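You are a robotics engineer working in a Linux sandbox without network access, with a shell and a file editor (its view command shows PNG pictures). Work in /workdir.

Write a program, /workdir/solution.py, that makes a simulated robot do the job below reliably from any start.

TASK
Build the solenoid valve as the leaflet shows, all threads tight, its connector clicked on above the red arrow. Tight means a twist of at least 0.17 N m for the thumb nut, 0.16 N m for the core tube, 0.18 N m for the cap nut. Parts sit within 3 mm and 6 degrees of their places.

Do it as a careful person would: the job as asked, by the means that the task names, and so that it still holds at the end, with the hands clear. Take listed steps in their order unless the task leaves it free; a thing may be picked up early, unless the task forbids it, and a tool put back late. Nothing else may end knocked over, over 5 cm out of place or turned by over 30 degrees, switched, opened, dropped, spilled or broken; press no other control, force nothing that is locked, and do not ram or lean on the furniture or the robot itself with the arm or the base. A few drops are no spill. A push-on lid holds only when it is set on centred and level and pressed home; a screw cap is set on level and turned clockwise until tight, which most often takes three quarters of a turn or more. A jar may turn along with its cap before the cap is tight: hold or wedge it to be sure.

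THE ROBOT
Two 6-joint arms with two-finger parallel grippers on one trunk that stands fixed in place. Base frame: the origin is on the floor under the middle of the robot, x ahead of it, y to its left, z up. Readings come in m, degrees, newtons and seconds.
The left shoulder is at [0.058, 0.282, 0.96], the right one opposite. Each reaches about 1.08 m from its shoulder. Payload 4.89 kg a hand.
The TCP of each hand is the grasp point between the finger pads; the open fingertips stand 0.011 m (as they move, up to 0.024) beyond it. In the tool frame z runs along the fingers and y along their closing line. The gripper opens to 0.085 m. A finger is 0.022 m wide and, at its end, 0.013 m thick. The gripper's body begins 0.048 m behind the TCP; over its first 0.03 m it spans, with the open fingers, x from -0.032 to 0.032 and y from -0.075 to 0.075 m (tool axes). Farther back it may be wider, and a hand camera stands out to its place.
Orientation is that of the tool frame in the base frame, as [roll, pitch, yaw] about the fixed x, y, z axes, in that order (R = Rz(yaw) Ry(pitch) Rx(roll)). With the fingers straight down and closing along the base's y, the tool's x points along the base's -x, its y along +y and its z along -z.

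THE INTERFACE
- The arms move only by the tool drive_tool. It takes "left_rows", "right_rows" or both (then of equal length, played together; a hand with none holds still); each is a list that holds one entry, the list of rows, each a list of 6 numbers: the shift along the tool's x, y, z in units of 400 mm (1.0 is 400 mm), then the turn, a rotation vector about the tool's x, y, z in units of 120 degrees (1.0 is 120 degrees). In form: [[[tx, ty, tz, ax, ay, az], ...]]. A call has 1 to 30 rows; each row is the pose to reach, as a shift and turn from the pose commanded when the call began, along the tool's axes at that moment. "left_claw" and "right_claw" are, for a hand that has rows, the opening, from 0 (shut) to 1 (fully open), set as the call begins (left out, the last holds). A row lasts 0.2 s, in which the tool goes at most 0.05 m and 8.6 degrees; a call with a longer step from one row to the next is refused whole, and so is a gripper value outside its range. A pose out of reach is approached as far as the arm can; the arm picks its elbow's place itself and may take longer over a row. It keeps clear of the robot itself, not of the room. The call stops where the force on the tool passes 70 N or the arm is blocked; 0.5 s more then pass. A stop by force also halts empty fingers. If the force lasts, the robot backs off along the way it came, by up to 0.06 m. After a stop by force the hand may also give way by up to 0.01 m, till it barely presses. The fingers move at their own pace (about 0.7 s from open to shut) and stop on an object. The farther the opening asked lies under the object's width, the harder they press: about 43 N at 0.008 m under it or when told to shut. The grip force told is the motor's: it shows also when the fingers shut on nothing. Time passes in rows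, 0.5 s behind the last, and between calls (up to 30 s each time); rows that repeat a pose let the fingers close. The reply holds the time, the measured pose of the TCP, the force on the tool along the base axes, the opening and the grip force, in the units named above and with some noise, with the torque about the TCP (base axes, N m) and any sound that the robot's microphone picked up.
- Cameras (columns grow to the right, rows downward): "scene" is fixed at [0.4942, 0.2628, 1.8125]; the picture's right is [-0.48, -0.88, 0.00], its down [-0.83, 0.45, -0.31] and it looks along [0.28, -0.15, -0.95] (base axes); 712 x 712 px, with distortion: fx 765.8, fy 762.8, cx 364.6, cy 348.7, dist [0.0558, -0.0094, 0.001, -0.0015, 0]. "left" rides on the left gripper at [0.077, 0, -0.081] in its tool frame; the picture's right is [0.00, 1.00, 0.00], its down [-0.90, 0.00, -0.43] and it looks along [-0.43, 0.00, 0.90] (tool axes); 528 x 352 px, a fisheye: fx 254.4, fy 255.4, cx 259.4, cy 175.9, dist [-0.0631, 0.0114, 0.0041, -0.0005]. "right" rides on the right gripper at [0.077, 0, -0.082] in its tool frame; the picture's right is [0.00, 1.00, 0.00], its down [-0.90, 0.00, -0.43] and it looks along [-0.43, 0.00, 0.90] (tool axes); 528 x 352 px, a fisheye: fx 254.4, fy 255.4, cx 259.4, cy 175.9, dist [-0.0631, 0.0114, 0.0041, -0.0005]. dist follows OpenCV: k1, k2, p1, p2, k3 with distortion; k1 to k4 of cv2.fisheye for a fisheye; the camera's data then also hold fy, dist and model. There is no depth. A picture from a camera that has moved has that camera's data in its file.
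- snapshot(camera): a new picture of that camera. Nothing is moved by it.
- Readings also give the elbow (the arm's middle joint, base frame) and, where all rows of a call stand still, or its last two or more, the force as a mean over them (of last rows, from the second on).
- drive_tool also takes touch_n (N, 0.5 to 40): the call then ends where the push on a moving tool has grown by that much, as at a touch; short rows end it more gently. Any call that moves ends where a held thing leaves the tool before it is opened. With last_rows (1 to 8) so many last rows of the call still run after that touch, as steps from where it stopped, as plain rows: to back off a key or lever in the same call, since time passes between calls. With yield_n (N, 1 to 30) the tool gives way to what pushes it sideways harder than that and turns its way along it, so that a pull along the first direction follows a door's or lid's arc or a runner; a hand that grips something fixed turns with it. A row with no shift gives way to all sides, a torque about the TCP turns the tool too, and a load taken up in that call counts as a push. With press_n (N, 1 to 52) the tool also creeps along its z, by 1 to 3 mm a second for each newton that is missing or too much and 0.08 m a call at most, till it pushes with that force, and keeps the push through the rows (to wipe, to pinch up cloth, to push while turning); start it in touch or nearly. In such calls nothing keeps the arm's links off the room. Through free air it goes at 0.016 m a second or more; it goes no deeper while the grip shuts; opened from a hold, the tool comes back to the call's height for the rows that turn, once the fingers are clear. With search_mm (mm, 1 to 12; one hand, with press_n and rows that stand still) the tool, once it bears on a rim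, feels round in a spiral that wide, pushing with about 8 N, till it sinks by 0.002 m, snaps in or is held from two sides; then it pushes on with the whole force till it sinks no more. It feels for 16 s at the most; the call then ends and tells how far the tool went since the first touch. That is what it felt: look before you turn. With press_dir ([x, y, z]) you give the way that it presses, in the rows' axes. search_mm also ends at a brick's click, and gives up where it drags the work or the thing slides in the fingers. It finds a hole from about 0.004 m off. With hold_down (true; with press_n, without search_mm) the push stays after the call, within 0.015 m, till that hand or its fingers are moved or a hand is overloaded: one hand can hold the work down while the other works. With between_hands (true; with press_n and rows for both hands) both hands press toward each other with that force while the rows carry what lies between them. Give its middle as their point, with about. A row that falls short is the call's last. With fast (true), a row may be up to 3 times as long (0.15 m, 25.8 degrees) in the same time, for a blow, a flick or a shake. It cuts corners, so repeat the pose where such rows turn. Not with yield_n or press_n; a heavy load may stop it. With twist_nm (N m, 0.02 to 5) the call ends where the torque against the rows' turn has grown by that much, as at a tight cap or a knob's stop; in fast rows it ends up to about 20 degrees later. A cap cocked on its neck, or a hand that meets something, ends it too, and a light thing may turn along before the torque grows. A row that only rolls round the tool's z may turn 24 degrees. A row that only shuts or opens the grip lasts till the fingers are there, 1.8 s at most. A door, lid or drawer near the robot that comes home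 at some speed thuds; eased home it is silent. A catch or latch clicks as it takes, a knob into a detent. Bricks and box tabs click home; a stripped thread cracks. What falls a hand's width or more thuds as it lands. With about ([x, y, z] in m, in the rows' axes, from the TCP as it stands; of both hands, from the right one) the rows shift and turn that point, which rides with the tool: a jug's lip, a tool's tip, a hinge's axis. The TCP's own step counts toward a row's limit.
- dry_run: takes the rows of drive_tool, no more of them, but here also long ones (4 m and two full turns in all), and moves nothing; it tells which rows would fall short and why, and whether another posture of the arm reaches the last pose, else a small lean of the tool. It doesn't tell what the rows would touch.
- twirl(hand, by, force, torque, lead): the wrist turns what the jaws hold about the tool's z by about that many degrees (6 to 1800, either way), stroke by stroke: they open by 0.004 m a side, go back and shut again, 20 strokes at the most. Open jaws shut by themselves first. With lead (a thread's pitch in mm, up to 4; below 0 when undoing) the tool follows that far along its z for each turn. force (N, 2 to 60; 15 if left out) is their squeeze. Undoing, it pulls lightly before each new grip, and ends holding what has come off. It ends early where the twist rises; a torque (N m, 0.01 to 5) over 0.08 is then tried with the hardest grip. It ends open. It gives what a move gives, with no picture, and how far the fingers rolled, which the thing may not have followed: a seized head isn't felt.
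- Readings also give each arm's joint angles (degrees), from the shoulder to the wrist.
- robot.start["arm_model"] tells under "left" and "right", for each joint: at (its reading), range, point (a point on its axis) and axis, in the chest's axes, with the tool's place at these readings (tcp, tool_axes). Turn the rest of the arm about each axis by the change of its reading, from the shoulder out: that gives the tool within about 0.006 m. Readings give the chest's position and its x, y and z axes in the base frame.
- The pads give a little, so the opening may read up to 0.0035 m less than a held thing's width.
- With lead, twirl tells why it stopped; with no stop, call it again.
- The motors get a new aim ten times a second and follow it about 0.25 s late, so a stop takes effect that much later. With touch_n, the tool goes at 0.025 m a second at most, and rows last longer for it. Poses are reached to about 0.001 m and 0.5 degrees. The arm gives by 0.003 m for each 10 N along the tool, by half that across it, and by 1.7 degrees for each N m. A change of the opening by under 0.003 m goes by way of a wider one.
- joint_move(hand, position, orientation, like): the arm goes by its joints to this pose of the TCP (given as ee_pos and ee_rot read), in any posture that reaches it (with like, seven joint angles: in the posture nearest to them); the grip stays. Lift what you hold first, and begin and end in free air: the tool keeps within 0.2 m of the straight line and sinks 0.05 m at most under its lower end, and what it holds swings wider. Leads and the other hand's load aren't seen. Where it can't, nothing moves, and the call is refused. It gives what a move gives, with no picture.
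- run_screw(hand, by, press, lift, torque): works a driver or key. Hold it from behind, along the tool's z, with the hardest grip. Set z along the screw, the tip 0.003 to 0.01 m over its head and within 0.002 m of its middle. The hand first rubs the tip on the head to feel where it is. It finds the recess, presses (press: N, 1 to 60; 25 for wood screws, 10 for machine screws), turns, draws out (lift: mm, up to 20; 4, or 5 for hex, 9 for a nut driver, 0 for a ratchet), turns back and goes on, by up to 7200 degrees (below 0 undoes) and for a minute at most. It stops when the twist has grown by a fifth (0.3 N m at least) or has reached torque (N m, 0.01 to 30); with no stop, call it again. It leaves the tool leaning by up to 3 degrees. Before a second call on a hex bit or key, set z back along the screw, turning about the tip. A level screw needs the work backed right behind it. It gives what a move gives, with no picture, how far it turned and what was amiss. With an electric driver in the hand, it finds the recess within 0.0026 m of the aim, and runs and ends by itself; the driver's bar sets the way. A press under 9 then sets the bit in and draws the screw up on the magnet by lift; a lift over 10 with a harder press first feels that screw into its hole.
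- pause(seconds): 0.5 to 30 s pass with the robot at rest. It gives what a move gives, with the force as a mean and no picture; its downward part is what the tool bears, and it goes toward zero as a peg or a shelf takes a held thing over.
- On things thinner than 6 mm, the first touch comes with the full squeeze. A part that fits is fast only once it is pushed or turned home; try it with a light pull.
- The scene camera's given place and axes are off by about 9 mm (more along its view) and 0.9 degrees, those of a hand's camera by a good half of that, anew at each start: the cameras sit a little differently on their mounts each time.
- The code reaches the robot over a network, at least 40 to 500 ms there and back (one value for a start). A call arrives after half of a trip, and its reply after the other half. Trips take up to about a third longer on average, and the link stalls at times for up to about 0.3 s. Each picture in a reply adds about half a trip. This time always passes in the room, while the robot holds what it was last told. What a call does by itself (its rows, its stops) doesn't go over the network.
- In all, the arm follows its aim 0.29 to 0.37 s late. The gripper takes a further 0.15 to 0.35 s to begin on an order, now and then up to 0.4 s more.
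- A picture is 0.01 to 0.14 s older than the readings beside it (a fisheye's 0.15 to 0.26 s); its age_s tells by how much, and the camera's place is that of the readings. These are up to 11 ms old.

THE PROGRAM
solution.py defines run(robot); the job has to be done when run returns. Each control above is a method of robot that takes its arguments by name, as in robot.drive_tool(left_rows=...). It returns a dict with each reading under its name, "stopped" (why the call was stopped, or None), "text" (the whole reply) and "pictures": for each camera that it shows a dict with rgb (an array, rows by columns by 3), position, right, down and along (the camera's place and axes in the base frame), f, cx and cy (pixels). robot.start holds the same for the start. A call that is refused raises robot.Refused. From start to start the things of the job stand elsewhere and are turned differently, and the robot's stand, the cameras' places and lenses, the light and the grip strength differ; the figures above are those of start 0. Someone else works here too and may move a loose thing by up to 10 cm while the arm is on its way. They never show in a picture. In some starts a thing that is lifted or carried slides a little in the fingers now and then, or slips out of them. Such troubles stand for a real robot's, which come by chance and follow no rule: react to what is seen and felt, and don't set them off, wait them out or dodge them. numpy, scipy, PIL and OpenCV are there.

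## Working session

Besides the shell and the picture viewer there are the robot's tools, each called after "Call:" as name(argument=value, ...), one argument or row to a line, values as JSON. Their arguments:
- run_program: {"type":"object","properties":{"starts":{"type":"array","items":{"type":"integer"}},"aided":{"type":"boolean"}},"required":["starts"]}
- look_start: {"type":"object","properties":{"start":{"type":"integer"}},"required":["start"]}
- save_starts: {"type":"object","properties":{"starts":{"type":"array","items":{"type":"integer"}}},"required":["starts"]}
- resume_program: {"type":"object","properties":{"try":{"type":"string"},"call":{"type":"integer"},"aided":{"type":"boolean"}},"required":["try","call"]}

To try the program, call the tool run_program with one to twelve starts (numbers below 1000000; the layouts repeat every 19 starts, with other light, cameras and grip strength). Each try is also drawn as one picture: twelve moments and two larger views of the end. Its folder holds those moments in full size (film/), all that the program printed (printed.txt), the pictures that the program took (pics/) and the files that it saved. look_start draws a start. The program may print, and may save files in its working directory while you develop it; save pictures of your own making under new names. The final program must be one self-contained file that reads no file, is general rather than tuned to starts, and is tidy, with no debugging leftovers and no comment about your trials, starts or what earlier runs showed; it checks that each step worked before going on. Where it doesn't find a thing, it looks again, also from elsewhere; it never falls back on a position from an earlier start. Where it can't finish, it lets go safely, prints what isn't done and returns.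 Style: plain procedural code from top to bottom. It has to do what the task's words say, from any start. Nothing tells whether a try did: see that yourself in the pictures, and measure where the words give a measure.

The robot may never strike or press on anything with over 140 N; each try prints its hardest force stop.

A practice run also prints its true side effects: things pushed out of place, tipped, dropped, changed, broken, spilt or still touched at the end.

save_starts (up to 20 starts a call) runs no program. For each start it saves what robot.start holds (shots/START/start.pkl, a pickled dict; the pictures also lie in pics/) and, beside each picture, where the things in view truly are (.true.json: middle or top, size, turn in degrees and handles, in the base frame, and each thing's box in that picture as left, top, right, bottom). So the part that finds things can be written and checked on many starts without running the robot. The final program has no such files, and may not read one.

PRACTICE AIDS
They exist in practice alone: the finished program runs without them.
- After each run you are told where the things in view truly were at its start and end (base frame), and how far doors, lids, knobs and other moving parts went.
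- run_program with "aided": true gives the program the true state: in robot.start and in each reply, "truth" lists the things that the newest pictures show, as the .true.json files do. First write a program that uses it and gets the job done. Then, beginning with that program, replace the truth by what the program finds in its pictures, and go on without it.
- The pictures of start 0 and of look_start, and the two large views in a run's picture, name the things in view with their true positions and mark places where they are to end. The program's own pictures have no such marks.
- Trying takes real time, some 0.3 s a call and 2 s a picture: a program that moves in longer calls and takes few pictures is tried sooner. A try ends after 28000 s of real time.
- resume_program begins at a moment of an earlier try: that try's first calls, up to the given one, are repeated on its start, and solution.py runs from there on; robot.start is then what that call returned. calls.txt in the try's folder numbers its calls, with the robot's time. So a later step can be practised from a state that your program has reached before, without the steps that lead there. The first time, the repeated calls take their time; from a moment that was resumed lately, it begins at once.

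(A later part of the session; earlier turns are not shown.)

```bash
cd /workdir && free -m && ls && wc -l src/* && cat src/a_head.py src/c_motion.py
```

```text
               total        used        free      shared  buff/cache   available
Mem:            3987         402        3563          13         276        3585
Swap:              0           0           0
dev
pics
runs
shots
solution.py
src
start0
tmp
  204 src/a_head.py
  171 src/b_vision.py
  224 src/c_motion.py
  329 src/d_survey.py
  183 src/e_hold.py
  336 src/f_build.py
 1447 total
"""Builds the solenoid valve of the leaflet. Lengths are in mm, angles in degrees."""
import math
from collections import namedtuple
from functools import lru_cache
from itertools import islice
from types import SimpleNamespace

import cv2
import numpy as np
from scipy.spatial.transform import Rotation

HANDS = ('left', 'right')
S = SimpleNamespace()   # the robot, its newest readings and all that has been found out


# ---------------------------------------------------------------- frames and shapes

def frame(shift=(0, 0, 0), turn=(0, 0, 0)):
    T = np.eye(4)
    T[:3, :3] = cv2.Rodrigues(np.radians(np.asarray(turn, float)))[0]
    T[:3, 3] = shift
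    return T


def inv(T):
    return np.linalg.inv(T)


def apply(T, points):
    return points @ T[:3, :3].T + T[:3, 3]


def wrap(angle, period=360):
    return (angle + period / 2) % period - period / 2


def norm(v):
    return np.linalg.norm(v, axis=-1)


def yaw_of(T):
    return math.degrees(math.atan2(T[1, 0], T[0, 0]))


def tilt_of(T):
    return math.degrees(math.acos(np.clip(T[2, 2], -1, 1)))


def apart(a, b):
    return math.dist(a[:2], b[:2])


def heading(yaw):
    return np.array([math.cos(math.radians(yaw)), math.sin(math.radians(yaw)), 0])


def box(half_x, half_y, corner, z0, z1, x=0, y=0):
    """A shape is a tuple of such upright prisms; the last number tells solid from hollow."""
    return x, y, half_x, half_y, corner, z0, z1, 1


def rod(radius, z0, z1, x=0):
    return box(radius, radius, radius, z0, z1, x)


def bore(radius, z0, z1, x=0):
    return x, 0, radius, radius, radius, z0 - 0.01, z1 + 0.01, -1


def inside(shape, P, skin=0.15):
    found = np.zeros(P.shape[:-1], bool)
    for x, y, hx, hy, corner, z0, z1, sign in shape:
        off = np.hypot(np.maximum(abs(P[..., 0] - x) - hx + corner, 0),
                       np.maximum(abs(P[..., 1] - y) - hy + corner, 0)) - corner
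        hit = (off < -sign * skin) & (P[..., 2] > z0 + sign * skin) & (P[..., 2] < z1 - sign * skin)
        found = found | hit if sign > 0 else found & ~hit
    return found


@lru_cache(None)
def outline(prism, step):
    """Evenly spaced points round a prism's cross-section, and the tangents there."""
    x, y, hx, hy, corner = prism[:5]
    angle = (np.arange(257) + 0.5) * np.pi / 128
    normal = np.c_[np.cos(angle), np.sin(angle)]
    path = (x, y) + np.sign(normal) * (hx - corner, hy - corner) + corner * normal
    run = np.r_[0, np.cumsum(norm(np.diff(path, axis=0)))]
    at = np.linspace(0, run[-1], 4 * max(3, round(run[-1] / step / 4)), endpoint=False)
    points, ahead = (np.c_[np.interp(s, run, path[:, 0]), np.interp(s, run, path[:, 1])] for s in (at, at + 0.05))
    return points, (ahead - points) / norm(ahead - points)[:, None]


@lru_cache(2000)
def seen_edges(shape, eye, step):
    """Points and tangents of the rims and side contours that an eye can see (shape's frame)."""
    eye, points, tangents = np.array(eye), [], []
    for prism in shape:
        rim, along = outline(prism, step)
        for z in prism[5:7]:
            points.append(np.c_[rim, np.full(len(rim), z)])
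            tangents.append(np.c_[along, np.zeros(len(rim))])
        if prism[7] > 0:
            fine = outline(prism, 0.5)[0]
            ray, middle = fine - eye[:2], prism[:2] - eye[:2]
            side = np.arctan2(middle[0] * ray[:, 1] - middle[1] * ray[:, 0], ray @ middle)
            heights = np.arange(prism[5] + step / 2, prism[6], step)
            for i in (side.argmin(), side.argmax()):
                points.append(np.c_[np.tile(fine[i], (len(heights), 1)), heights])
                tangents.append(np.tile((0, 0, 1.0), (len(heights), 1)))
    points, tangents = np.vstack(points), np.vstack(tangents)
    ray = (eye - points) / norm(eye - points)[:, None]
    keep = inside(shape, points, -0.2) & (norm(np.cross(ray, tangents)) > 0.3)
    keep[keep] = ~hidden(shape, points[keep], eye)
    return points[keep], tangents[keep]


def hidden(shape, points, eye):
    ray = (eye - points) / norm(eye - points)[:, None]
    return inside(shape, points[:, None] + np.r_[0, np.geomspace(0.6, 90, 28)][:, None] * ray[:, None]).any(1)


@lru_cache(None)
def cloud(shape, step):
    """Points all over the outside of a shape."""
    points = []
    for prism in (p for p in shape if p[7] > 0):
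        rim = outline(prism, step)[0]
        for z in np.linspace(prism[5], prism[6], math.ceil((prism[6] - prism[5]) / step) + 1):
            points.append(np.c_[rim, np.full(len(rim), z)])
        for share in np.arange(0, 1, step / max(prism[2:4])):
            ring = prism[:2] + share * (outline(prism, step / max(share, 0.01))[0] - prism[:2])
            points += [np.c_[ring, np.full(len(ring), z)] for z in prism[5:7]]
    return np.vstack(points)


def tip_reach(gap):
    """How far the fingertips stand beyond the TCP."""
    return math.sqrt(57.15 ** 2 - (gap / 2 - 5.85) ** 2) - 32.85


def hand_shape(gap):
    """Fingers, knuckles, links, palm, body, wrist and camera in the tool frame."""
    half, tip = round(gap) / 2, tip_reach(round(gap))
    jaws = [prism for side in (-1, 1) for prism in (box(11.5, 7, 1, tip - 40, tip, 0, side * (half + 6.5)),
                                                    box(14, 10, 1, tip - 45, tip - 24, 0, side * (half + 16)),
                                                    box(20, 17, 1, -70, tip - 38, 0, side * (half + 16)))]
    return (*jaws, box(22, 40, 5, -60, -48), box(33, 64 + half / 4, 20, -100, -48), rod(46, -300, -62),
            box(35, 24, 5, -125, -60, 67))


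# ---------------------------------------------------------------- the parts

STUD = 48.4     # the studs' distance from the valve's axis
PLUG = 36.4     # the plug's distance from the coil's axis, on the side of the red arrow (-y)

SHAPES = {
    'valve body': (box(85, 48, 0.5, 0, 7.5), box(60.2, 28.1, 4, 7.5, 39.8), bore(20.2, 34.2, 39.8),
                   bore(10, 16.5, 34.2), rod(3, 39.8, 59.3, STUD), rod(3, 39.8, 59.3, -STUD)),
    'strainer': (rod(8.3, 0, 15), rod(9.1, 15, 16.8), bore(6.5, 1, 16.8)),
    'diaphragm': (rod(18.9, 0.3, 3), rod(13, 3, 5), rod(5.8, 5, 16.6)),
    'large spring': (rod(8.4, 0, 16.5), bore(7, 0, 16.5)),
    'bonnet': (box(60.1, 28, 4, 0, 7.5), rod(17.6, 7.5, 21.2), rod(10.5, 21.2, 29.5), bore(8, 22, 29.5),
               bore(3.75, 0, 7.5, STUD), bore(3.75, 0, 7.5, -STUD)),
    'thumb nut': (rod(12.1, 10.1, 22), rod(6.4, 0, 10.1), bore(3.4, 0, 22)),
    'plunger': (rod(6.8, 0, 31.8), rod(3.4, 31.8, 38.5)),
    'small spring': (rod(5.9, 0, 14.5), bore(4.7, 0, 14.5)),
    'core tube': (rod(9.4, 12.1, 60.7), rod(16.5, 0, 12.1), rod(3.3, 60.7, 73.7)),
    'coil': (box(22, 22, 6, 0, 41.9), box(13.7, 13.4, 1, 0, 11.4, 0, -35.4),
             box(7, 4.7, 1, 11.4, 18.8, 0, -PLUG), bore(10.2, 0, 41.9)),
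    'coil ring': (rod(16, 0, 8.4), bore(10.5, 0, 8.4)),
    'cap nut': (rod(13.6, 0, 11.4), rod(9, 11.4, 14.8), bore(3.4, 0, 10)),
    'connector': (box(12.7, 10.85, 1.5, 0, 29.7), box(5.3, 5.5, 1, 14.5, 21.5, 0, -16.3), rod(3.7, 29.7, 29.9)),
}
# How much redder, bluer and brighter than the mat each part looks (logarithms).
COLOURS = {'valve body': (0.18, -0.27, -0.2), 'strainer': (0.08, -0.03, -0.17), 'diaphragm': (0.21, -0.31, -0.46),
           'large spring': (0.05, -0.02, -0.25), 'bonnet': (0.23, -0.42, -0.04), 'thumb nut': (0.08, -0.03, 0),
           'plunger': (0.02, 0.02, -0.67), 'small spring': (0.06, -0.02, -0.22), 'core tube': (0.12, -0.17, -0.12),
           'coil': (0.09, -0.02, -0.79), 'coil ring': (-0.16, 0.38, -0.44), 'cap nut': (0.21, -0.39, -0.02),
           'connector': (0.09, -0.06, -0.23)}
EITHER_WAY_UP = ('large spring', 'small spring', 'coil ring')

# How an upright part is held: which of its prisms, and how far up it the fingertips end.
GRIPS = {'valve body': (1, 13), 'strainer': (0, 10.5), 'diaphragm': (2, 8), 'large spring': (0, 3.5),
         'bonnet': (1, 9.5), 'thumb nut': (0, 10), 'plunger': (0, 11), 'small spring': (0, 2), 'core tube': (0, 25),
         'coil': (0, 15), 'coil ring': (0, 1.8), 'cap nut': (0, 2), 'connector': (0, 12)}

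# The leaflet's steps. Heights are those of the part's foot over the bench: where it enters, where it stops while
# it is held, and where it ends. For a thread, tips is the fingertips' height while turning.
Step = namedtuple('Step', 'name mouth stop seat x y tips', defaults=(0, 0, None))
STEPS = (Step('strainer', 34.2, 29.3, 16.3),
         Step('diaphragm', 39.8, 34, 34),
         Step('large spring', 50.8, 40, 39.2),
         Step('bonnet', 59.5, 39.9, 39.9),
         Step('thumb nut', 59.5, 54.2, 47.6, x=STUD, tips=63.5),
         Step('thumb nut', 59.5, 54.2, 47.6, x=-STUD, tips=63.5),
         Step('plunger', 69.5, 61.9, 61.9),
         Step('small spring', 100.5, 95, 93.7),
         Step('core tube', 108.3, 66.1, 62, tips=90),
         Step('coil', 122.7, 74.6, 74.6),
         Step('coil ring', 122.7, 116.8, 116.8),
         Step('cap nut', 135.7, 132.4, 125.8, tips=129),
         Step('connector', 93.5, 92, 86.6, y=-PLUG))
PITCH = 1.0     # of all threads
TIGHT = 0.26    # N m, well over what each thread needs


# ---------------------------------------------------------------- moving a hand

class Trouble(Exception):
    """A step did not go as meant."""


def tool(hand):
    pose = frame(np.array(S.last[hand + '_ee_pos']) * 1000)
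    pose[:3, :3] = Rotation.from_euler('xyz', S.last[hand + '_ee_rot'], degrees=True).as_matrix()
    return pose


def gap(hand):
    return S.last[hand + '_finger_gap'] * 1000


def force(hand):
    return np.array(S.last.get(hand + '_mean force') or S.last[hand + '_contact_force'])


def tool_at(stance):
    """A stance is x, y, z, yaw and lean. With yaw 0 the camera is on the robot's side and lean tips the fingers ahead."""
    return frame(stance[:3], (0, 0, stance[3])) @ frame(turn=(0, 180 - stance[4], 0))


def stance_of(hand):
    pose, joints = tool(hand), S.last[hand + '_joint angles']
    wound = (joints[6] - joints[0]) * (1 if hand == 'left' else -1)
    yaw = wound + wrap(math.degrees(math.atan2(-pose[0, 1], pose[1, 1])) - wound)
    return np.r_[pose[:3, 3], yaw, math.degrees(math.atan2(-pose[2, 0], -pose[2, 2]))]


def drive(hand, steps, opening=None, **stops):
    """Plays poses given relative to the tool; tells why the call stopped early, if it did."""
    rows = [[*(T[:3, 3] / 400), *(Rotation.from_matrix(T[:3, :3]).as_rotvec(degrees=True) / 120)] for T in steps]
    order = {hand + '_rows': [np.round(rows, 7).tolist()]}
    if opening is not None:
        order[hand + '_claw'] = float(np.clip(opening / 85, 0, 1))
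    S.last = S.robot.drive_tool(**order, **stops)
    return S.last['stopped']


def follow(hand, stances, opening=None, **stops):
    """Plays stances, one a row."""
    for first in range(0, len(stances), 28):
        back = inv(tool(hand))
        stopped = drive(hand, [back @ tool_at(stance) for stance in stances[first:first + 28]], opening, **stops)
        if stopped:
            raise Trouble(f'the {hand} hand was stopped: {stopped}')
    if norm(tool(hand)[:3, 3] - stances[-1][:3]) > 6:
        raise Trouble(f'the {hand} hand fell short of its aim')


def shift(hand, way, pace=40, **stops):
    """Shifts the tool along the base axes without turning it."""
    way = tool(hand)[:3, :3].T @ way
    count = int(np.clip(math.ceil(norm(way) / pace), 1, 29))
    return drive(hand, [frame(way * min(k + 1, count) / count) for k in range(count + 1)], **stops)


def set_fingers(hand, opening):
    drive(hand, [np.eye(4)] * 3, opening)


def centre(hand, point, goal, within):
    """Nudges the tool till a point of it stands over the goal. Single moves scatter, so the readings decide."""
    for attempt in range(10):
        pose = tool(hand)
        miss = np.r_[goal[:2] - apply(pose, point)[:2], 0]
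        if norm(miss) < within * (1 + attempt / 10):
            return
        way, hop = pose[:3, :3].T @ miss * (1 if norm(miss) > 1.2 else 0.6), pose[2, :3] * 2.5
        drive(hand, [frame(way + hop), frame(way), frame(way)])


def look(hand):
    picture = S.robot.snapshot(camera=hand)['pictures'][hand]
    return make_view(hand, picture, tool(hand), gap(hand))


# ---------------------------------------------------------------- reach and room

CELL = 2
GROUND = np.stack(np.meshgrid(np.arange(300, 1400, CELL), np.arange(-900, 900, CELL), [0], indexing='ij'), -1)[:, :, 0]
MARGINS = (2, 4, 8, 12, 20)
SIDE = {'left': 1, 'right': -1}


def cells(points):
    index = np.rint((points[..., :2] - GROUND[0, 0, :2]) / CELL).astype(int)
    return index[..., 0].clip(0, GROUND.shape[0] - 1), index[..., 1].clip(0, GROUND.shape[1] - 1)


def heights(without=()):
    """A map of how high things stand on the bench."""
    tops = S.clutter.copy()
    for thing in S.things:
        if not any(thing is other for other in without):
            points = apply(thing.pose, cloud(shape_of(thing), 1.5))
            np.maximum.at(tops, cells(points), points[:, 2] - S.table)
    return tops


def terrain(without=()):
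    """That map, widened by each of the margins."""
    tops = heights(without)
    return {margin: grown(tops, margin // CELL) for margin in MARGINS}


def bearing(hand, place):
    return math.degrees(math.atan2(*(place[:2] - S.shoulder[hand][:2])[::-1]))


def wrist_joints(hand, stance, spare=0):
    """Places along the forearm and wrist at a stance, or None if the arm can't take it with so many mm to spare."""
    axis = tool_at(stance)[:3, 2]
    wrist = stance[:3] - 242 * axis
    ray = wrist - S.shoulder[hand]
    pan = bearing(hand, wrist) + SIDE[hand] * math.degrees(math.asin(min(1, 133 / norm(ray[:2]))))
    across = heading(pan + 90)
    out = np.cross(axis, across)
    knuckle = wrist - 100 * out / norm(out)
    arm = knuckle + SIDE[hand] * 133 * across - S.shoulder[hand]
    forearm = S.shoulder[hand] + np.outer((1, 0.87, 0.74), arm)
    if not 260 < norm(arm) < 814 - spare or abs(stance[3] - pan) > 164 or \
            min(forearm[0, 1] - 78 - spare, wrist[1] - 105, stance[1] - 110) < S.wall:
        return None
    return np.vstack([forearm, wrist, knuckle, knuckle - 25 * out, (knuckle + forearm[0]) / 2])


def bulk(hand, stance, opening, load=None):
    """Points on the arm, the hand and what it holds, with their heights over the bench. None if out of reach."""
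    joints = wrist_joints(hand, stance)
    if joints is None:
        return None
    pose = tool_at(stance)
    points = [apply(pose, cloud(hand_shape(opening), 7)), *(joints[:, None] + cloud((rod(42, -46, 0),), 14))]
    if load:
        points.append(apply(pose @ load.in_tool, cloud(shape_of(load), 5)))
    return np.vstack(points) - (0, 0, S.table)


def room(hand, stance, opening, maps, load=None):
    """The widest margin that the hand keeps from all things at a stance; 0 if it doesn't fit or reach."""
    points = bulk(hand, stance, opening, load)
    if points is None:
        return 0
    at = cells(points)
    return max([margin for margin in MARGINS if (maps[margin][at] - points[:, 2]).max() < 0.5 or
                not maps[margin][at].any()], default=0)


def slack(name):
    """How high a held part is kept over all things, for it may slide down in the fingers."""
    return 6 + min(20, max(prism[6] for prism in SHAPES[name]) - GRIPS[name][1])


def route(hand, goal, opening, maps, load=None):
    """Stances that lead over all things to just above the goal, no higher than needed. None if there is no way."""
    start, best = stance_of(hand), (np.inf, None)
    lift = slack(load.name) if load else 18
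    for pull in (0, 130):
        corners = np.array([start] + [s - np.r_[pull * heading(bearing(hand, s)), 0, 0] for s in (start, goal)] + [goal])
        way = resampled(corners * (1, 1, 0, 1, 1), 12, 6)
        way[:, 2] = np.linspace(start[2], goal[2], len(way))
        floors = np.full((3, len(way)), np.inf)
        for i, stance in enumerate(way):
            points = bulk(hand, np.r_[stance[:2], min(stance[2], S.table + 130), stance[3:]], opening, load)
            if points is not None:
                at = cells(points)
                floors[:, i] = [(maps[margin][at] - points[:, 2]).max() for margin in (12, 8, 4)]
        floors += np.minimum(way[:, 2], S.table + 130) + lift
        for tightness, floor in enumerate(floors):
            floor = np.maximum(floor, np.r_[start[2], np.zeros(len(way) - 2), goal[2]] if load else way[:, 2])
            floor = np.minimum(np.maximum.accumulate(floor), np.maximum.accumulate(floor[::-1])[::-1])
            floor = (floor - 14 * abs(np.arange(len(way)) - np.arange(len(way))[:, None])).max(1)
            path = np.c_[way[:, :2], floor, way[:, 3:]]
            cost = floor.max() + floor[-1] + 60 * tightness + pull
            if cost < best[0] and all(wrist_joints(hand, stance) is not None for stance in path):
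                best = cost, path
        if best[1] is not None and best[0] < 2 * max(start[2], goal[2]) + 230:
            break
    return best[1]


def resampled(corners, pace, turn):
    run = np.diff(corners, axis=0)
    rows = np.r_[0, np.cumsum(np.maximum(norm(run[:, :3]) / pace, norm(run[:, 3:]) / turn) + 1e-9)]
    at = np.linspace(0, rows[-1], math.ceil(rows[-1]) + 1)
    return np.array([np.interp(at, rows, column) for column in corners.T]).T


def travel(hand, goal, opening=85, without=()):
    """Takes a hand over all things to a stance, or to as little above it as is clear of them."""
    other = HANDS[hand == 'left']
    if apart(tool(other)[:3, 3], parking(other)) > 30 and apart(goal, parking(hand)) > 30:
        travel(other, parking(other))
    load = S.held[hand]
    opening = gap(hand) if load else opening
    path = route(hand, goal, max(opening, gap(hand)), terrain([load, *without]), load)
    if path is None:
        raise Trouble(f'no free way for the {hand} hand')
    pace = 16 if load else 36
    rows = np.vstack([resampled(np.array([stance_of(hand), path[0]]), pace, 7), resampled(path, pace, 7.6), path[-1]])
    if load:
        follow(hand, rows[1:])
        check_grip(hand)
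    else:
        if abs(opening - gap(hand)) > 3 and path[0, 2] > stance_of(hand)[2] + 3:
            shift(hand, (0, 0, path[0, 2] - stance_of(hand)[2]))
            rows = np.vstack([resampled(path, pace, 7.6), path[-1]])
        follow(hand, np.vstack([rows[1:], rows[-1]]), opening)


def parking(hand):
    return np.array([430, 380 * SIDE[hand], S.table + 240, 0, 0])


def check_grip(hand):
    if gap(hand) < S.held[hand].width - 3:
        name, S.held[hand] = S.held[hand].name, None
        raise Trouble(f'the {name} is not in the fingers')
```

```bash
cd /workdir && cat src/b_vision.py
```

```text
# ---------------------------------------------------------------- pictures

def make_view(hand, picture, tool_pose, gap):
    """A picture with its camera, a map of its edges' directions (as doubled angles), and where it shows bare mat."""
    given = np.eye(4)
    u, _, v = np.linalg.svd(np.array([picture['right'], picture['down'], picture['along']]).T)
    given[:3, :3], given[:3, 3] = u @ v, np.asarray(picture['position']) * 1000
    rgb = picture['rgb'].astype(np.float32)
    level = np.sqrt(cv2.GaussianBlur(rgb, (0, 0), 0.6) + 10)
    gx, gy = cv2.Scharr(level, -1, 1, 0) / 16, cv2.Scharr(level, -1, 0, 1) / 16
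    energy = (gx * gx + gy * gy).sum(2)
    field = np.dstack([(gx * gx - gy * gy).sum(2), (2 * gx * gy).sum(2)]) / (energy + 0.35)[..., None]
    view = SimpleNamespace(hand=hand, given=given, rgb=rgb, field=field, tool=tool_pose, gap=gap,
                           focal=np.array([picture['f'], picture['fy']]), dist=np.asarray(picture['dist']),
                           centre=np.array([picture['cx'], picture['cy']]))
    view.fingers = grown(silhouette(view, hand_shape(gap)[:-3], tool_pose), 3)
    view.mat = bare_mat(view, energy)
    view.blurred = lru_cache(4)(lambda blur: cv2.GaussianBlur(field, (0, 0), blur))
    return view


def grown(image, radius):
    return cv2.dilate(image, cv2.getStructuringElement(cv2.MORPH_ELLIPSE, (2 * radius + 1,) * 2))


def tint(rgb):
    """How red and how blue a colour is, whatever its brightness."""
    level = np.log(rgb + 12)
    return level[..., ::2] - level[..., 1:2]


def bare_mat(view, energy):
    """The wide, smooth stretches of the picture that have the mat's colour."""
    rough = cv2.GaussianBlur(energy, (0, 0), 0.8)
    colour = cv2.GaussianBlur(view.rgb, (0, 0), 1.2)
    tints = tint(colour)
    bench = np.stack(np.meshgrid(np.arange(620, 1100, 8), np.arange(S.wall + 70, 560, 8), [S.table]), -1).reshape(-1, 3)
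    uv, sighted = in_sight(view, bench[norm(bench - camera(view)[:3, 3]).argsort()])
    likely = tuple(np.int32(uv[sighted][:900]).T[::-1])
    plain = (rough < 0.18 + 3 * np.median(rough[likely])) & (colour[..., 1] > 25) & (colour.min(2) < 240)
    plain &= norm(tints - np.median(tints[likely][plain[likely]], 0)) < 0.13
    _, patches, stats, _ = cv2.connectedComponentsWithStats(1 - grown(np.uint8(~plain), 1), connectivity=4)
    return grown(np.uint8((stats[patches, 4] > 2500) & (patches > 0)), 2)


def silhouette(view, shape, pose):
    mask = np.zeros(view.rgb.shape[:2], np.uint8)
    to_camera = inv(camera(view)) @ pose
    for prism in (p for p in shape if p[7] > 0):
        rim = outline(prism, 3)[0]
        ends = np.vstack([np.c_[rim, np.full(len(rim), z)] for z in prism[5:7]])
        corners = np.int32(pixels(view, apply(to_camera, ends)) * 16)
        cv2.fillConvexPoly(mask, cv2.convexHull(corners), 1, shift=4)
    return mask


def camera(view):
    return view.given @ S.mount[view.hand]


def pixels(view, Q):
    """Fisheye projection of points given in the camera's frame."""
    k = view.dist
    r = np.hypot(Q[..., 0], Q[..., 1]) + 1e-9
    angle = np.arctan2(r, Q[..., 2])
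    a2 = angle * angle
    scale = angle * (1 + a2 * (k[0] + a2 * (k[1] + a2 * (k[2] + a2 * k[3])))) / r
    return Q[..., :2] * scale[..., None] * view.focal + view.centre


def sample(image, uv, how=cv2.INTER_LINEAR):
    return cv2.remap(image, uv.astype(np.float32), None, how)


def in_sight(view, points):
    """The pixels of base-frame points, and which of them lie in the picture and not behind the fingers."""
    Q = apply(inv(camera(view)), points)
    uv = pixels(view, Q)
    framed = ((uv > 4) & (uv < np.array(view.rgb.shape[1::-1]) - 5)).all(-1) & (Q[..., 2] > 0.52 * norm(Q))
    column, row = np.moveaxis(np.int32(uv + 0.5) * framed[..., None], -1, 0)
    local = apply(inv(view.tool), points)
    between = (abs(local[..., 1]) < view.gap / 2 - 1) & (norm(local) < 60)
    return uv, framed & (between | (view.fingers[row, column] == 0))


def model_edges(view, shape, pose, step, cover=()):
    """The edges of a posed shape in a view: points, pixels, pixel normals, and the pixels' change with the points."""
    eye = camera(view)
    points, tangents = seen_edges(shape, tuple(np.rint(apply(inv(pose), eye[:3, 3]) / 6) * 6 + 0.1), step)
    points, tangents = apply(pose, points), tangents @ pose[:3, :3].T
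    uv, keep = in_sight(view, points)
    for other, other_pose in cover:
        keep &= ~hidden(other, apply(inv(other_pose), points), apply(inv(other_pose), eye[:3, 3]))
    points, tangents, uv = points[keep], tangents[keep], uv[keep]
    slope = (pixels(view, apply(inv(eye), points[:, None] + 0.01 * np.eye(3))) - uv[:, None]) / 0.01
    along = np.einsum('ni,nij->nj', tangents, slope)
    return points, uv, np.c_[-along[:, 1], along[:, 0]] / norm(along)[:, None], slope


def edge_support(view, uv, normals, field=None):
    """For each point: near 1 where the picture has an edge with that normal, near 0 on plain or rough ground."""
    found = sample(view.field if field is None else field, uv)
    return found[..., 0] * (normals[:, 0] ** 2 - normals[:, 1] ** 2) + found[..., 1] * 2 * normals.prod(1)


def edge_offsets(view, uv, normals, window):
    """How far along its normal the edge near each point lies, in pixels, and how sure that is."""
    s = np.arange(-2.5 * window - 1, 2.5 * window + 1.01, 0.25)
    profile = sample(view.rgb, uv[:, None] + s[:, None] * normals[:, None], cv2.INTER_CUBIC)
    rise = norm(profile[:, 4:] - profile[:, :-4]) / np.sqrt(profile.mean(2).clip(0)[:, 2:-2] + 10)
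    weight = rise ** 3 * np.exp(-0.5 * (s[2:-2] / window) ** 2) + 1e-9
    weight /= weight.sum(1)[:, None]
    peak = (weight * rise).sum(1)
    return weight @ s[2:-2], peak ** 2 / (peak ** 2 + 1.5 ** 2)


def support(views, shape, pose, cover=()):
    """The share of a posed shape's edges that the views bear out."""
    found = [edge_support(view, uv[None], normals)[0] for view in views
             for _, uv, normals, _ in [model_edges(view, shape, pose, 1.5, cover)] if len(uv)]
    return float(np.concatenate(found).mean()) if found else 0.0


def slide(views, shape, pose, reach, step=1.0, cover=()):
    """The best level shift of a pose, searched on a grid; gives the pose and its support."""
    ticks = np.arange(-reach, reach + 0.1, step)
    shifts = np.stack(np.meshgrid(ticks, ticks), -1).reshape(-1, 2)
    total, count = np.zeros(len(shifts)), 1e-6
    for view in views:
        _, uv, normals, slope = model_edges(view, shape, pose, max(2.0, shape[0][2] / 10), cover)
        if len(uv):
            field = view.blurred(math.ceil(2 * step * np.abs(slope[:, :2]).max()) / 4)
            total += edge_support(view, uv + np.tensordot(shifts, slope[:, :2], (1, 1)), normals, field).sum(1)
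            count += len(uv)
    best = total.argmax()
    return frame((*shifts[best], 0)) @ pose, total[best] / count


def fit(views, shape, pose, give, windows=(2, 1.5, 1, 1, 0.7, 0.7), cover=(), mount_give=(0,) * 6):
    """Draws a pose onto the pictured edges. give: how far it may go along and about x, y, z (base axes).
    With mount_give the camera's seat on the hand is fitted too."""
    stiffness = 0.5 / (np.r_[give, mount_give] + 1e-6) ** 2
    gone = np.zeros(12)
    for window in windows:
        rows, offsets, weights = [], [], []
        for view in views:
            points, uv, normals, slope = model_edges(view, shape, pose, 1.0 + shape[0][2] / 60, cover)
            if len(uv):
                pull = np.einsum('nij,nj->ni', slope, normals)
                eye = camera(view)
                on_camera = pull @ eye[:3, :3]
                rows.append(np.c_[pull, np.radians(np.cross(points - pose[:3, 3], pull)),
                                  -on_camera, -np.radians(np.cross(apply(inv(eye), points), on_camera))])
                offset, sure = edge_offsets(view, uv, normals, window)
                offsets.append(offset)
                weights.append(sure)
        if not rows:
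            break
        J, offset, sure = np.vstack(rows), np.concatenate(offsets), np.concatenate(weights)
        change = np.zeros(12)
        for _ in range(3):
            weight = sure / (1 + ((offset - J @ change) / (0.6 * window)) ** 2)
            change = np.linalg.solve(J.T @ (J * weight[:, None]) + np.diag(stiffness),
                                     J.T @ (weight * offset) - stiffness * gone)
        gone += change
        pose = frame(pose[:3, 3] + change[:3], change[3:6]) @ frame(-pose[:3, 3]) @ pose
        if any(mount_give):
            S.mount[views[0].hand] = S.mount[views[0].hand] @ frame(change[6:9], change[9:])
    return pose
```

```bash
cd /workdir && cat src/d_survey.py
```

```text
# ---------------------------------------------------------------- finding the things

def new_thing(name, pose, extra=()):
    return SimpleNamespace(name=name, pose=pose, extra=extra)


def shape_of(thing):
    """A thing's shape; the valve's grows with what is built on it."""
    return SHAPES[thing.name] + thing.extra


def middle_of(thing):
    return apply(thing.pose, cloud(SHAPES[thing.name], 3)).mean(0)


def is_round(prism):
    return prism[2] == prism[4]


@lru_cache(None)
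def rest_poses(name):
    """The ways in which a part can lie on the bench, upright first."""
    points, poses = cloud(SHAPES[name], 1.0), [np.eye(4)]
    for spin in (0,) if is_round(SHAPES[name][0]) else (0, 90, 180, 270):
        profile = apply(frame(turn=(0, 0, spin)), points)[:, ::2]
        hull = cv2.convexHull(np.float32(profile))[:, 0]
        for a, b in zip(hull, np.roll(hull, -1, 0)):
            tilt = math.degrees(math.atan2(*(b - a)[::-1]))
            stable = norm(b - a) > 7.5 and 0.05 < (profile.mean(0) - a) @ (b - a) / norm(b - a) ** 2 < 0.95
            if stable and (20 < tilt < 175 or abs(tilt) > 175 and spin == 0 and name not in EITHER_WAY_UP):
                turned = frame(turn=(0, tilt, 0)) @ frame(turn=(0, 0, spin))
                lying = apply(turned, points)
                poses.append(frame(-np.r_[lying.mean(0)[:2], lying[:, 2].min()]) @ turned)
    return poses


def set_aside(views, things):
    """Splits into patches what the views show besides the mat, the fingers and these things."""
    for view in views:
        known = sum((silhouette(view, shape_of(thing), thing.pose) for thing in things), np.zeros_like(view.mat))
        view.known = (grown(known, 3) > 0) | (view.fingers > 0)
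        view.patches = cv2.connectedComponents(np.uint8(~view.known & (view.mat == 0)))[1]


def ground_cover(views, things):
    """For each cell of the bench: whether it is seen past these things, and whether it is seen to be bare."""
    set_aside(views, things)
    bare, seen, ground = 0, 0, np.float32(GROUND + (0, 0, S.table + 3))
    for view in views:
        uv, sighted = in_sight(view, ground)
        ray = camera(view)[:3, 3] - ground
        weight = sighted * (ray[..., 2] / norm(ray)) ** 3 * (sample(np.uint8(view.known), uv, cv2.INTER_NEAREST) == 0)
        bare, seen = bare + weight * sample(view.mat, uv, cv2.INTER_NEAREST), seen + weight
    return seen > 0.06, (seen > 0.06) & (bare > 0.25 * seen)


def lumps(seen, bare):
    """The middles and radii of the covered patches of the bench, leaving out its edges and the like."""
    covered = np.uint8(seen & ~bare & (abs(GROUND[..., 0] - 850) < 290) & (GROUND[..., 1] > S.wall + 72) & (GROUND[..., 1] < 660))
    lines = sum(cv2.morphologyEx(covered, cv2.MORPH_OPEN, np.ones(size)) for size in ((1, 141), (141, 1)))
    depth = cv2.distanceTransform(np.uint8(covered > lines), cv2.DIST_L2, 5) * CELL
    peaks, found = (depth == grown(depth, 4)) & (depth > 4.9), []
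    for radius, place in sorted(zip(depth[peaks], GROUND[peaks].tolist()), reverse=True):
        if all(apart(place, other) > 1.3 * wide + 4 for other, wide in found):
            found.append((place, radius))
    return [(np.array(place) + (0, 0, S.table), radius) for place, radius in found]


def nearest(views, place, count):
    """The views that show a place best."""
    corners = place + np.array([(12, 0, 0), (-12, 0, 0), (0, 12, 0), (0, -12, 0), (0, 0, 25)])
    clear = [view for view in views if in_sight(view, corners)[1].all()]
    return sorted(clear, key=lambda view: norm(camera(view)[:3, 3] - place))[:count]


def colour_of(view, mask):
    """How much redder, bluer and brighter than the mat round it a part of a picture is."""
    x, y, width, height = cv2.boundingRect(mask)
    crop = np.s_[max(y - 20, 0):y + height + 20, max(x - 20, 0):x + width + 20]
    core, mat, rgb = cv2.erode(mask[crop], np.ones((3, 3))) > 0, view.mat[crop] > 0, view.rgb[crop]
    if not (core.any() and mat.any()):
        return np.zeros(3)
    red, green, blue = np.log((rgb[core].mean(0) + 12) / (np.median(rgb[mat], 0) + 12))
    return np.array([red - green, blue - green, green])


def colour_fit(name, colour):
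    odd = (colour - COLOURS[name]) / (np.array((0.08, 0.08, 0.35)) + 0.3 * np.abs(COLOURS[name]))
    return math.exp(-0.25 * odd @ odd)


def could_be(views, place, names):
    """Those parts that the patch at a place may be, going by its size and colour where it shows smallest."""
    found = []
    for view in views:
        uv, sighted = in_sight(view, place + (0, 0, 4))
        column, row = np.int32(uv + 0.5)
        if sighted and view.patches[row, column]:
            mask = np.uint8(view.patches == view.patches[row, column])
            found.append((math.sqrt(mask.sum()) * norm(camera(view)[:3, 3] - place) / view.focal[0], colour_of(view, mask)))
    size, colour = min(found, key=lambda f: f[0], default=(0, np.zeros(3)))
    spans = {name: np.sort(np.ptp(cloud(SHAPES[name], 3), axis=0)) for name in names}
    return [name for name, span in spans.items() if colour_fit(name, colour) > 0.25 and
            0.55 * math.sqrt(span[0] * span[1]) < size < 1.5 * math.sqrt(span[1] * span[2]) + 12]


def has_bright_rim(views, pose):
    """Tells the strainer from the large spring, which stands as wide and as high."""
    ring, gleam = np.array([heading(angle) for angle in range(0, 360, 15)]), []
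    for view in views:
        rim, hole = (sample(view.rgb, in_sight(view, apply(pose, radius * ring + (0, 0, 16.6)))[0][None])[0].mean(1) + 12
                     for radius in (7.8, 2.5))
        gleam.append(np.percentile(rim, 30) / hole.mean())
    return np.mean(gleam) > 1.45


def likeness(views, name, shape, pose):
    """How well a posed part explains the views: by its edges, by filling its patch of the picture, and by colour."""
    fills, colours = [], []
    for view in views:
        mask = np.uint8(silhouette(view, shape, pose) > view.known)
        labels = view.patches[mask > 0]
        if labels.any():
            left, top, width, height = cv2.boundingRect(mask)
            crop = np.s_[max(top - 20, 0):top + height + 20, max(left - 20, 0):left + width + 20]
            beyond = np.isin(view.patches[crop], labels[labels > 0]) > grown(mask[crop], 3)
            fills.append((labels > 0).sum() / (len(labels) + beyond.sum()))
            colours.append(colour_of(view, mask))
    if not fills:
        return 0.0
    score = support(views, shape, pose) * np.mean(sorted(fills)[len(fills) // 3:]) * colour_fit(name, np.mean(colours, 0))
    if name in ('strainer', 'large spring') and tilt_of(pose) < 5 and has_bright_rim(views, pose) != (name == 'strainer'):
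        return score / 2
    return score * len(fills) / len(views)


def match(views, name, place, rests, reach):
    """The best likeness and pose of a part near a place, lying in one of these ways."""
    shape, best = SHAPES[name] + (S.valve.extra if name == 'valve body' else ()), (0, None)
    for rest in rests:
        turns = not is_round(shape[0]) or 5 < tilt_of(rest) < 175
        step = 6 if shape[0][2] > 50 else 15
        starts = [frame(place, (0, 0, yaw)) @ rest for yaw in range(0, 360 if turns else 1, step)]
        found = [slide(views[:2 if turns else None], shape, start, reach, max(1.5, reach / 12)) for start in starts]
        for pose, _ in sorted(found, key=lambda f: -f[1])[:3]:
            if likeness(views, name, shape, pose) > 0.02:
                pose = fit(views, shape, slide(views, shape, pose, 4)[0], (3, 3, 0, 0, 0, 8 * turns), (3, 2, 1.5, 1))
                score = likeness(views, name, shape, pose) * (1 if tilt_of(rest) < 5 else 0.85)
                best = max(best, (score, pose), key=lambda b: b[0])
    return best


def recognise(views, things, wanted, upright, least):
    """Adds to the things those wanted parts that a patch on the bench resembles enough, the likeliest first."""
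    offers = []
    for place, radius in lumps(*ground_cover(views, things)) if wanted else ():
        chosen = nearest(views, place, 4)
        for name in could_be(chosen, place, set(wanted)):
            wide, long = (max(pick(prism[2:4]) for prism in SHAPES[name]) for pick in (min, max))
            if (wide / 2 if upright else min(wide / 2, 4)) < radius < wide + 16:
                score, pose = match(chosen, name, place, rest_poses(name)[:1 if upright else None], long - wide + 14)
                doubts = sum(name == other and apart(place, there) < 20 for other, there in S.doubted)
                offers += [(score / (1 + doubts), pose, name)] * int(score > least)
    for score, pose, name in sorted(offers, key=lambda offer: -offer[0]):
        thing = new_thing(name, pose, S.valve.extra if name == 'valve body' else ())
        if name in wanted and all(apart(middle_of(thing), middle_of(other)) > 18 for other in things):
            wanted.remove(name)
            things.append(thing)
            note('seen', name, round(score, 2), pose[:3, 3], round(yaw_of(pose)), round(tilt_of(pose)))


def clutter_of(seen, bare, things):
    """How high to take all else on the bench to be: like the leaflet, it rises behind its front edge.
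    A patch that only hugs a known thing is that thing's shadow."""
    beside = np.zeros_like(bare)
    for thing in things:
        points = apply(thing.pose, cloud(shape_of(thing), 2))
        covered = np.zeros(bare.shape, np.uint8)
        covered[cells(points)] = 1
        beside |= cv2.distanceTransform(1 - covered, cv2.DIST_L2, 5) * CELL < 16 + 0.3 * np.ptp(points[:, 2])
    unknown = np.uint8(~bare & (seen | (grown(np.uint8(beside), 8) == 0)) & np.maximum.accumulate(bare, 0))
    patches = cv2.connectedComponents(cv2.morphologyEx(unknown, cv2.MORPH_OPEN, np.ones((4, 4))))[1]
    unknown = np.isin(patches, patches[(patches > 0) & ~beside])
    rows = np.arange(len(GROUND))[:, None]
    depth = (rows - np.maximum.accumulate(np.where(unknown, 0, rows), 0)) * CELL
    return np.float32(unknown * np.minimum(15 + 1.9 * depth, np.where(GROUND[..., 0] > 850, 280, 45)))


def sweep(hand, number):
    """Pictures of a hand's half of the bench; each sweep looks from other places."""
    side, aside, height = SIDE[hand], (0, 70, -50)[number % 3], S.table + (160, 140, 180)[number % 3]
    end = 520 if hand == 'left' else -S.wall - 200
    plan = [(660, y, 90) for y in np.linspace(end, 30, 4)] + [(850, y, -90) for y in np.linspace(100, end - 40, 3)]
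    return [view_from(hand, (x, side * (y + aside), height, side * (yaw - aside / 2), 0)) for x, y, yaw in plan]


def view_from(hand, stance):
    """A picture from a stance, or from as near to it as the arm gets freely."""
    stance, maps = np.array(stance, float), terrain()
    for _ in range(20):
        raised = stance + (0, 0, 40, 0, 0)
        if wrist_joints(hand, raised, 4) is not None and room(hand, raised, 85, maps) >= 12:
            break
        way = (480, 270 * SIDE[hand]) - stance[:2]
        stance[:3] += (*12 * way / norm(way), 6)
    travel(hand, stance)
    return look(hand)


def find_wall():
    """A wall stands just beyond the bench's right end, which shows as a long straight edge."""
    ys, borne, count = np.arange(-850, -450, 1.5), 0, 8
    lines = np.stack(np.meshgrid(np.arange(630, 1000, 5.0), ys, [S.table]), -1)[:, :, 0]
    for x, height in ((740, 230), (780, 150), (680, 190)):
        view = view_from('right', (x, -320, S.table + height, 0, 0))
        uv, sighted = in_sight(view, lines)
        along = np.gradient(uv, axis=1)
        double = 2 * np.arctan2(along[..., 0], -along[..., 1])
        borne += ((sample(view.field, uv) * np.dstack([np.cos(double), np.sin(double)])).sum(2) * sighted).sum(1)
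        count += sighted.sum(1)
        score = borne / count
        end = ys[score.argmax()]
        note('wall', end, score.max(), score[abs(ys - end) > 12].max())
        if score.max() > 0.1 + 1.3 * score[abs(ys - end) > 12].max():
            S.wall = end - 55
            return
    raise Trouble('the end of the bench is not to be seen')


def find_valve(views):
    """Looks for the valve in the views, and tells whether it is there. Its arrow is taken to face as before."""
    found = []
    recognise(views, found, ['valve body'], True, 0.28)
    if found:
        turned = S.valve.pose is not None and abs(wrap(yaw_of(found[0].pose) - yaw_of(S.valve.pose))) > 90
        S.valve.pose, S.sighted = found[0].pose @ frame(turn=(0, 0, 180 * turned)), {}
    return bool(found)


def survey():
    """Finds the valve and all parts that are still to be built, and maps what else stands on the bench."""
    if not S.sweeps:
        find_wall()
    views = [view for hand in HANDS for view in sweep(hand, S.sweeps)]
    S.sweeps += 1
    half = len(views) // 2
    if not (find_valve(views) if S.calibrated else find_valve(views[:half]) or find_valve(views[half:])):
        raise Trouble('the valve body is not to be seen')
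    if not S.calibrated:
        S.things = [S.valve]
        S.clutter = np.maximum(clutter_of(*ground_cover(views, S.things), S.things), 80)
        calibrate()
    things, wanted = [S.valve], [step.name for step in STEPS[S.done:]]
    recognise(views, things, wanted, True, 0.35)
    recognise(views, things, wanted, S.sweeps == 1, 0.16)
    S.things, S.clutter = things, clutter_of(*ground_cover(views, things), things)


def arrow_side(views, pose):
    """1 if the red arrow shows on the -y side of this pose of the valve, -1 if on the other, 0 if on neither."""
    patch, counts = np.array([(x, y, 7.5) for x in range(-12, 13) for y in range(-47, -29)]), [0, 0]
    for view in views:
        for side in (0, 1):
            uv, sighted = in_sight(view, apply(pose @ frame(turn=(0, 0, 180 * side)), patch))
            tints = tint(sample(view.rgb, uv[None])[0])
            counts[side] += (sighted & (tints[:, 0] > 0.55) & (tints[:, 0] + tints[:, 1] > 0.35)).sum()
    note('arrow', *counts)
    return int(counts[0] > 3 * counts[1] + 30) - int(counts[1] > 3 * counts[0] + 30)


def views_of_valve(hand, plan):
    """Pictures from stances given as distance ahead and aside, height, yaw and lean, as the arm faces the valve."""
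    place = S.valve.pose[:3, 3]
    facing = bearing(hand, place) + 9 * SIDE[hand]
    return [view_from(hand, (*(place + ahead * heading(facing) + aside * heading(facing + 90) + (0, 0, height)),
                             facing + yaw, lean)) for ahead, aside, height, yaw, lean in plan]


def seat_camera(views, pose):
    """Fits a hand camera's seat and the valve body's pose to views of the body; gives that pose."""
    shape, hand, mount_give, tries = SHAPES['valve body'], views[0].hand, (4, 4, 4, 0.5, 0.5, 0.5), []
    for seat in [(x, y, 0) for x in (-7, 0, 7) for y in (-7, 0, 7)]:
        S.mount[hand] = frame(seat)
        tried = slide(views[1::2], shape, pose, 20, 2)[0]
        tried = fit(views[1::2], shape, tried, (9, 9, 0, 0, 0, 3), (6, 4, 3, 2), mount_give=mount_give)
        tries.append((support(views[1::2], shape, tried), S.mount[hand], tried))
    _, S.mount[hand], pose = max(tries, key=lambda t: t[0])
    pose = fit(views, shape, pose, (9, 9, 0, 0, 0, 3), (4, 3, 2, 1.5), mount_give=mount_give)
    return fit(views, shape, pose, (3, 3, 1, 0, 0, 1), (2, 1.5, 1, 1, 0.7, 0.7, 0.7), mount_give=mount_give)


def calibrate():
    """Finds from pictures of the valve body how each camera really sits on its hand, and where the arrow is."""
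    for hand in HANDS:
        views = views_of_valve(hand, ((-30, 0, 110, 0, 35), (0, -60, 110, -20, 0), (0, 0, 100, -45, 0),
                                      (0, 0, 100, -135, 0), (-60, 0, 150, -155, 0), (0, 60, 110, 20, 0),
                                      (0, 0, 100, 45, 0), (0, 0, 100, 135, 0)))
        pose = seat_camera(views, frame((0, 0, S.table - S.valve.pose[2, 3])) @ S.valve.pose)
        scores = [support([view], SHAPES['valve body'], pose) for view in views]
        note('calibrated', hand, pose[:3, 3], yaw_of(pose), S.mount[hand][:3, 3], np.array(scores))
        if min(scores) < max(0.35, 0.7 * np.median(scores)):
            S.mount[hand] = np.eye(4)
            raise Trouble('the pictures of the valve body disagree')
        S.valve.pose, S.level[hand], S.views[hand] = pose, pose[2, 3], views
    side = arrow_side(S.views['left'] + S.views['right'], S.valve.pose)
    if not side:
        raise Trouble('the red arrow is not to be seen')
    S.valve.pose, S.calibrated = S.valve.pose @ frame(turn=(0, 0, 90 - 90 * side)), True


def sight_valve(hand):
    """The valve's pose as this arm's own readings have it."""
    if hand not in S.sighted:
        shape, pose = shape_of(S.valve), S.valve.pose.copy()
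        pose[2, 3] = S.level[hand]
        views = S.views.pop(hand, None)
        if not views or support(views, shape, slide(views, shape, pose, 2)[0]) < 0.5:
            views = views_of_valve(hand, [(0, 0, 100, yaw, 0) for yaw in (-135, -45, 45, 135)])
        pose = fit(views, shape, slide(views, shape, pose, 12, 1.5)[0], (3, 3, 0, 0, 0, 4), (4, 3, 2, 1.5, 1, 0.7, 0.7))
        note('sighted', hand, pose[:3, 3], yaw_of(pose), support(views, shape, pose))
        if support(views, shape, pose) < 0.4:
            raise Trouble('the valve is not where it was')
        if arrow_side(views, pose) < 0:
            S.valve.pose = pose @ frame(turn=(0, 0, 180))
            raise Trouble('the valve has been turned round')
        S.valve.pose = S.sighted[hand] = pose
    return S.sighted[hand]
```

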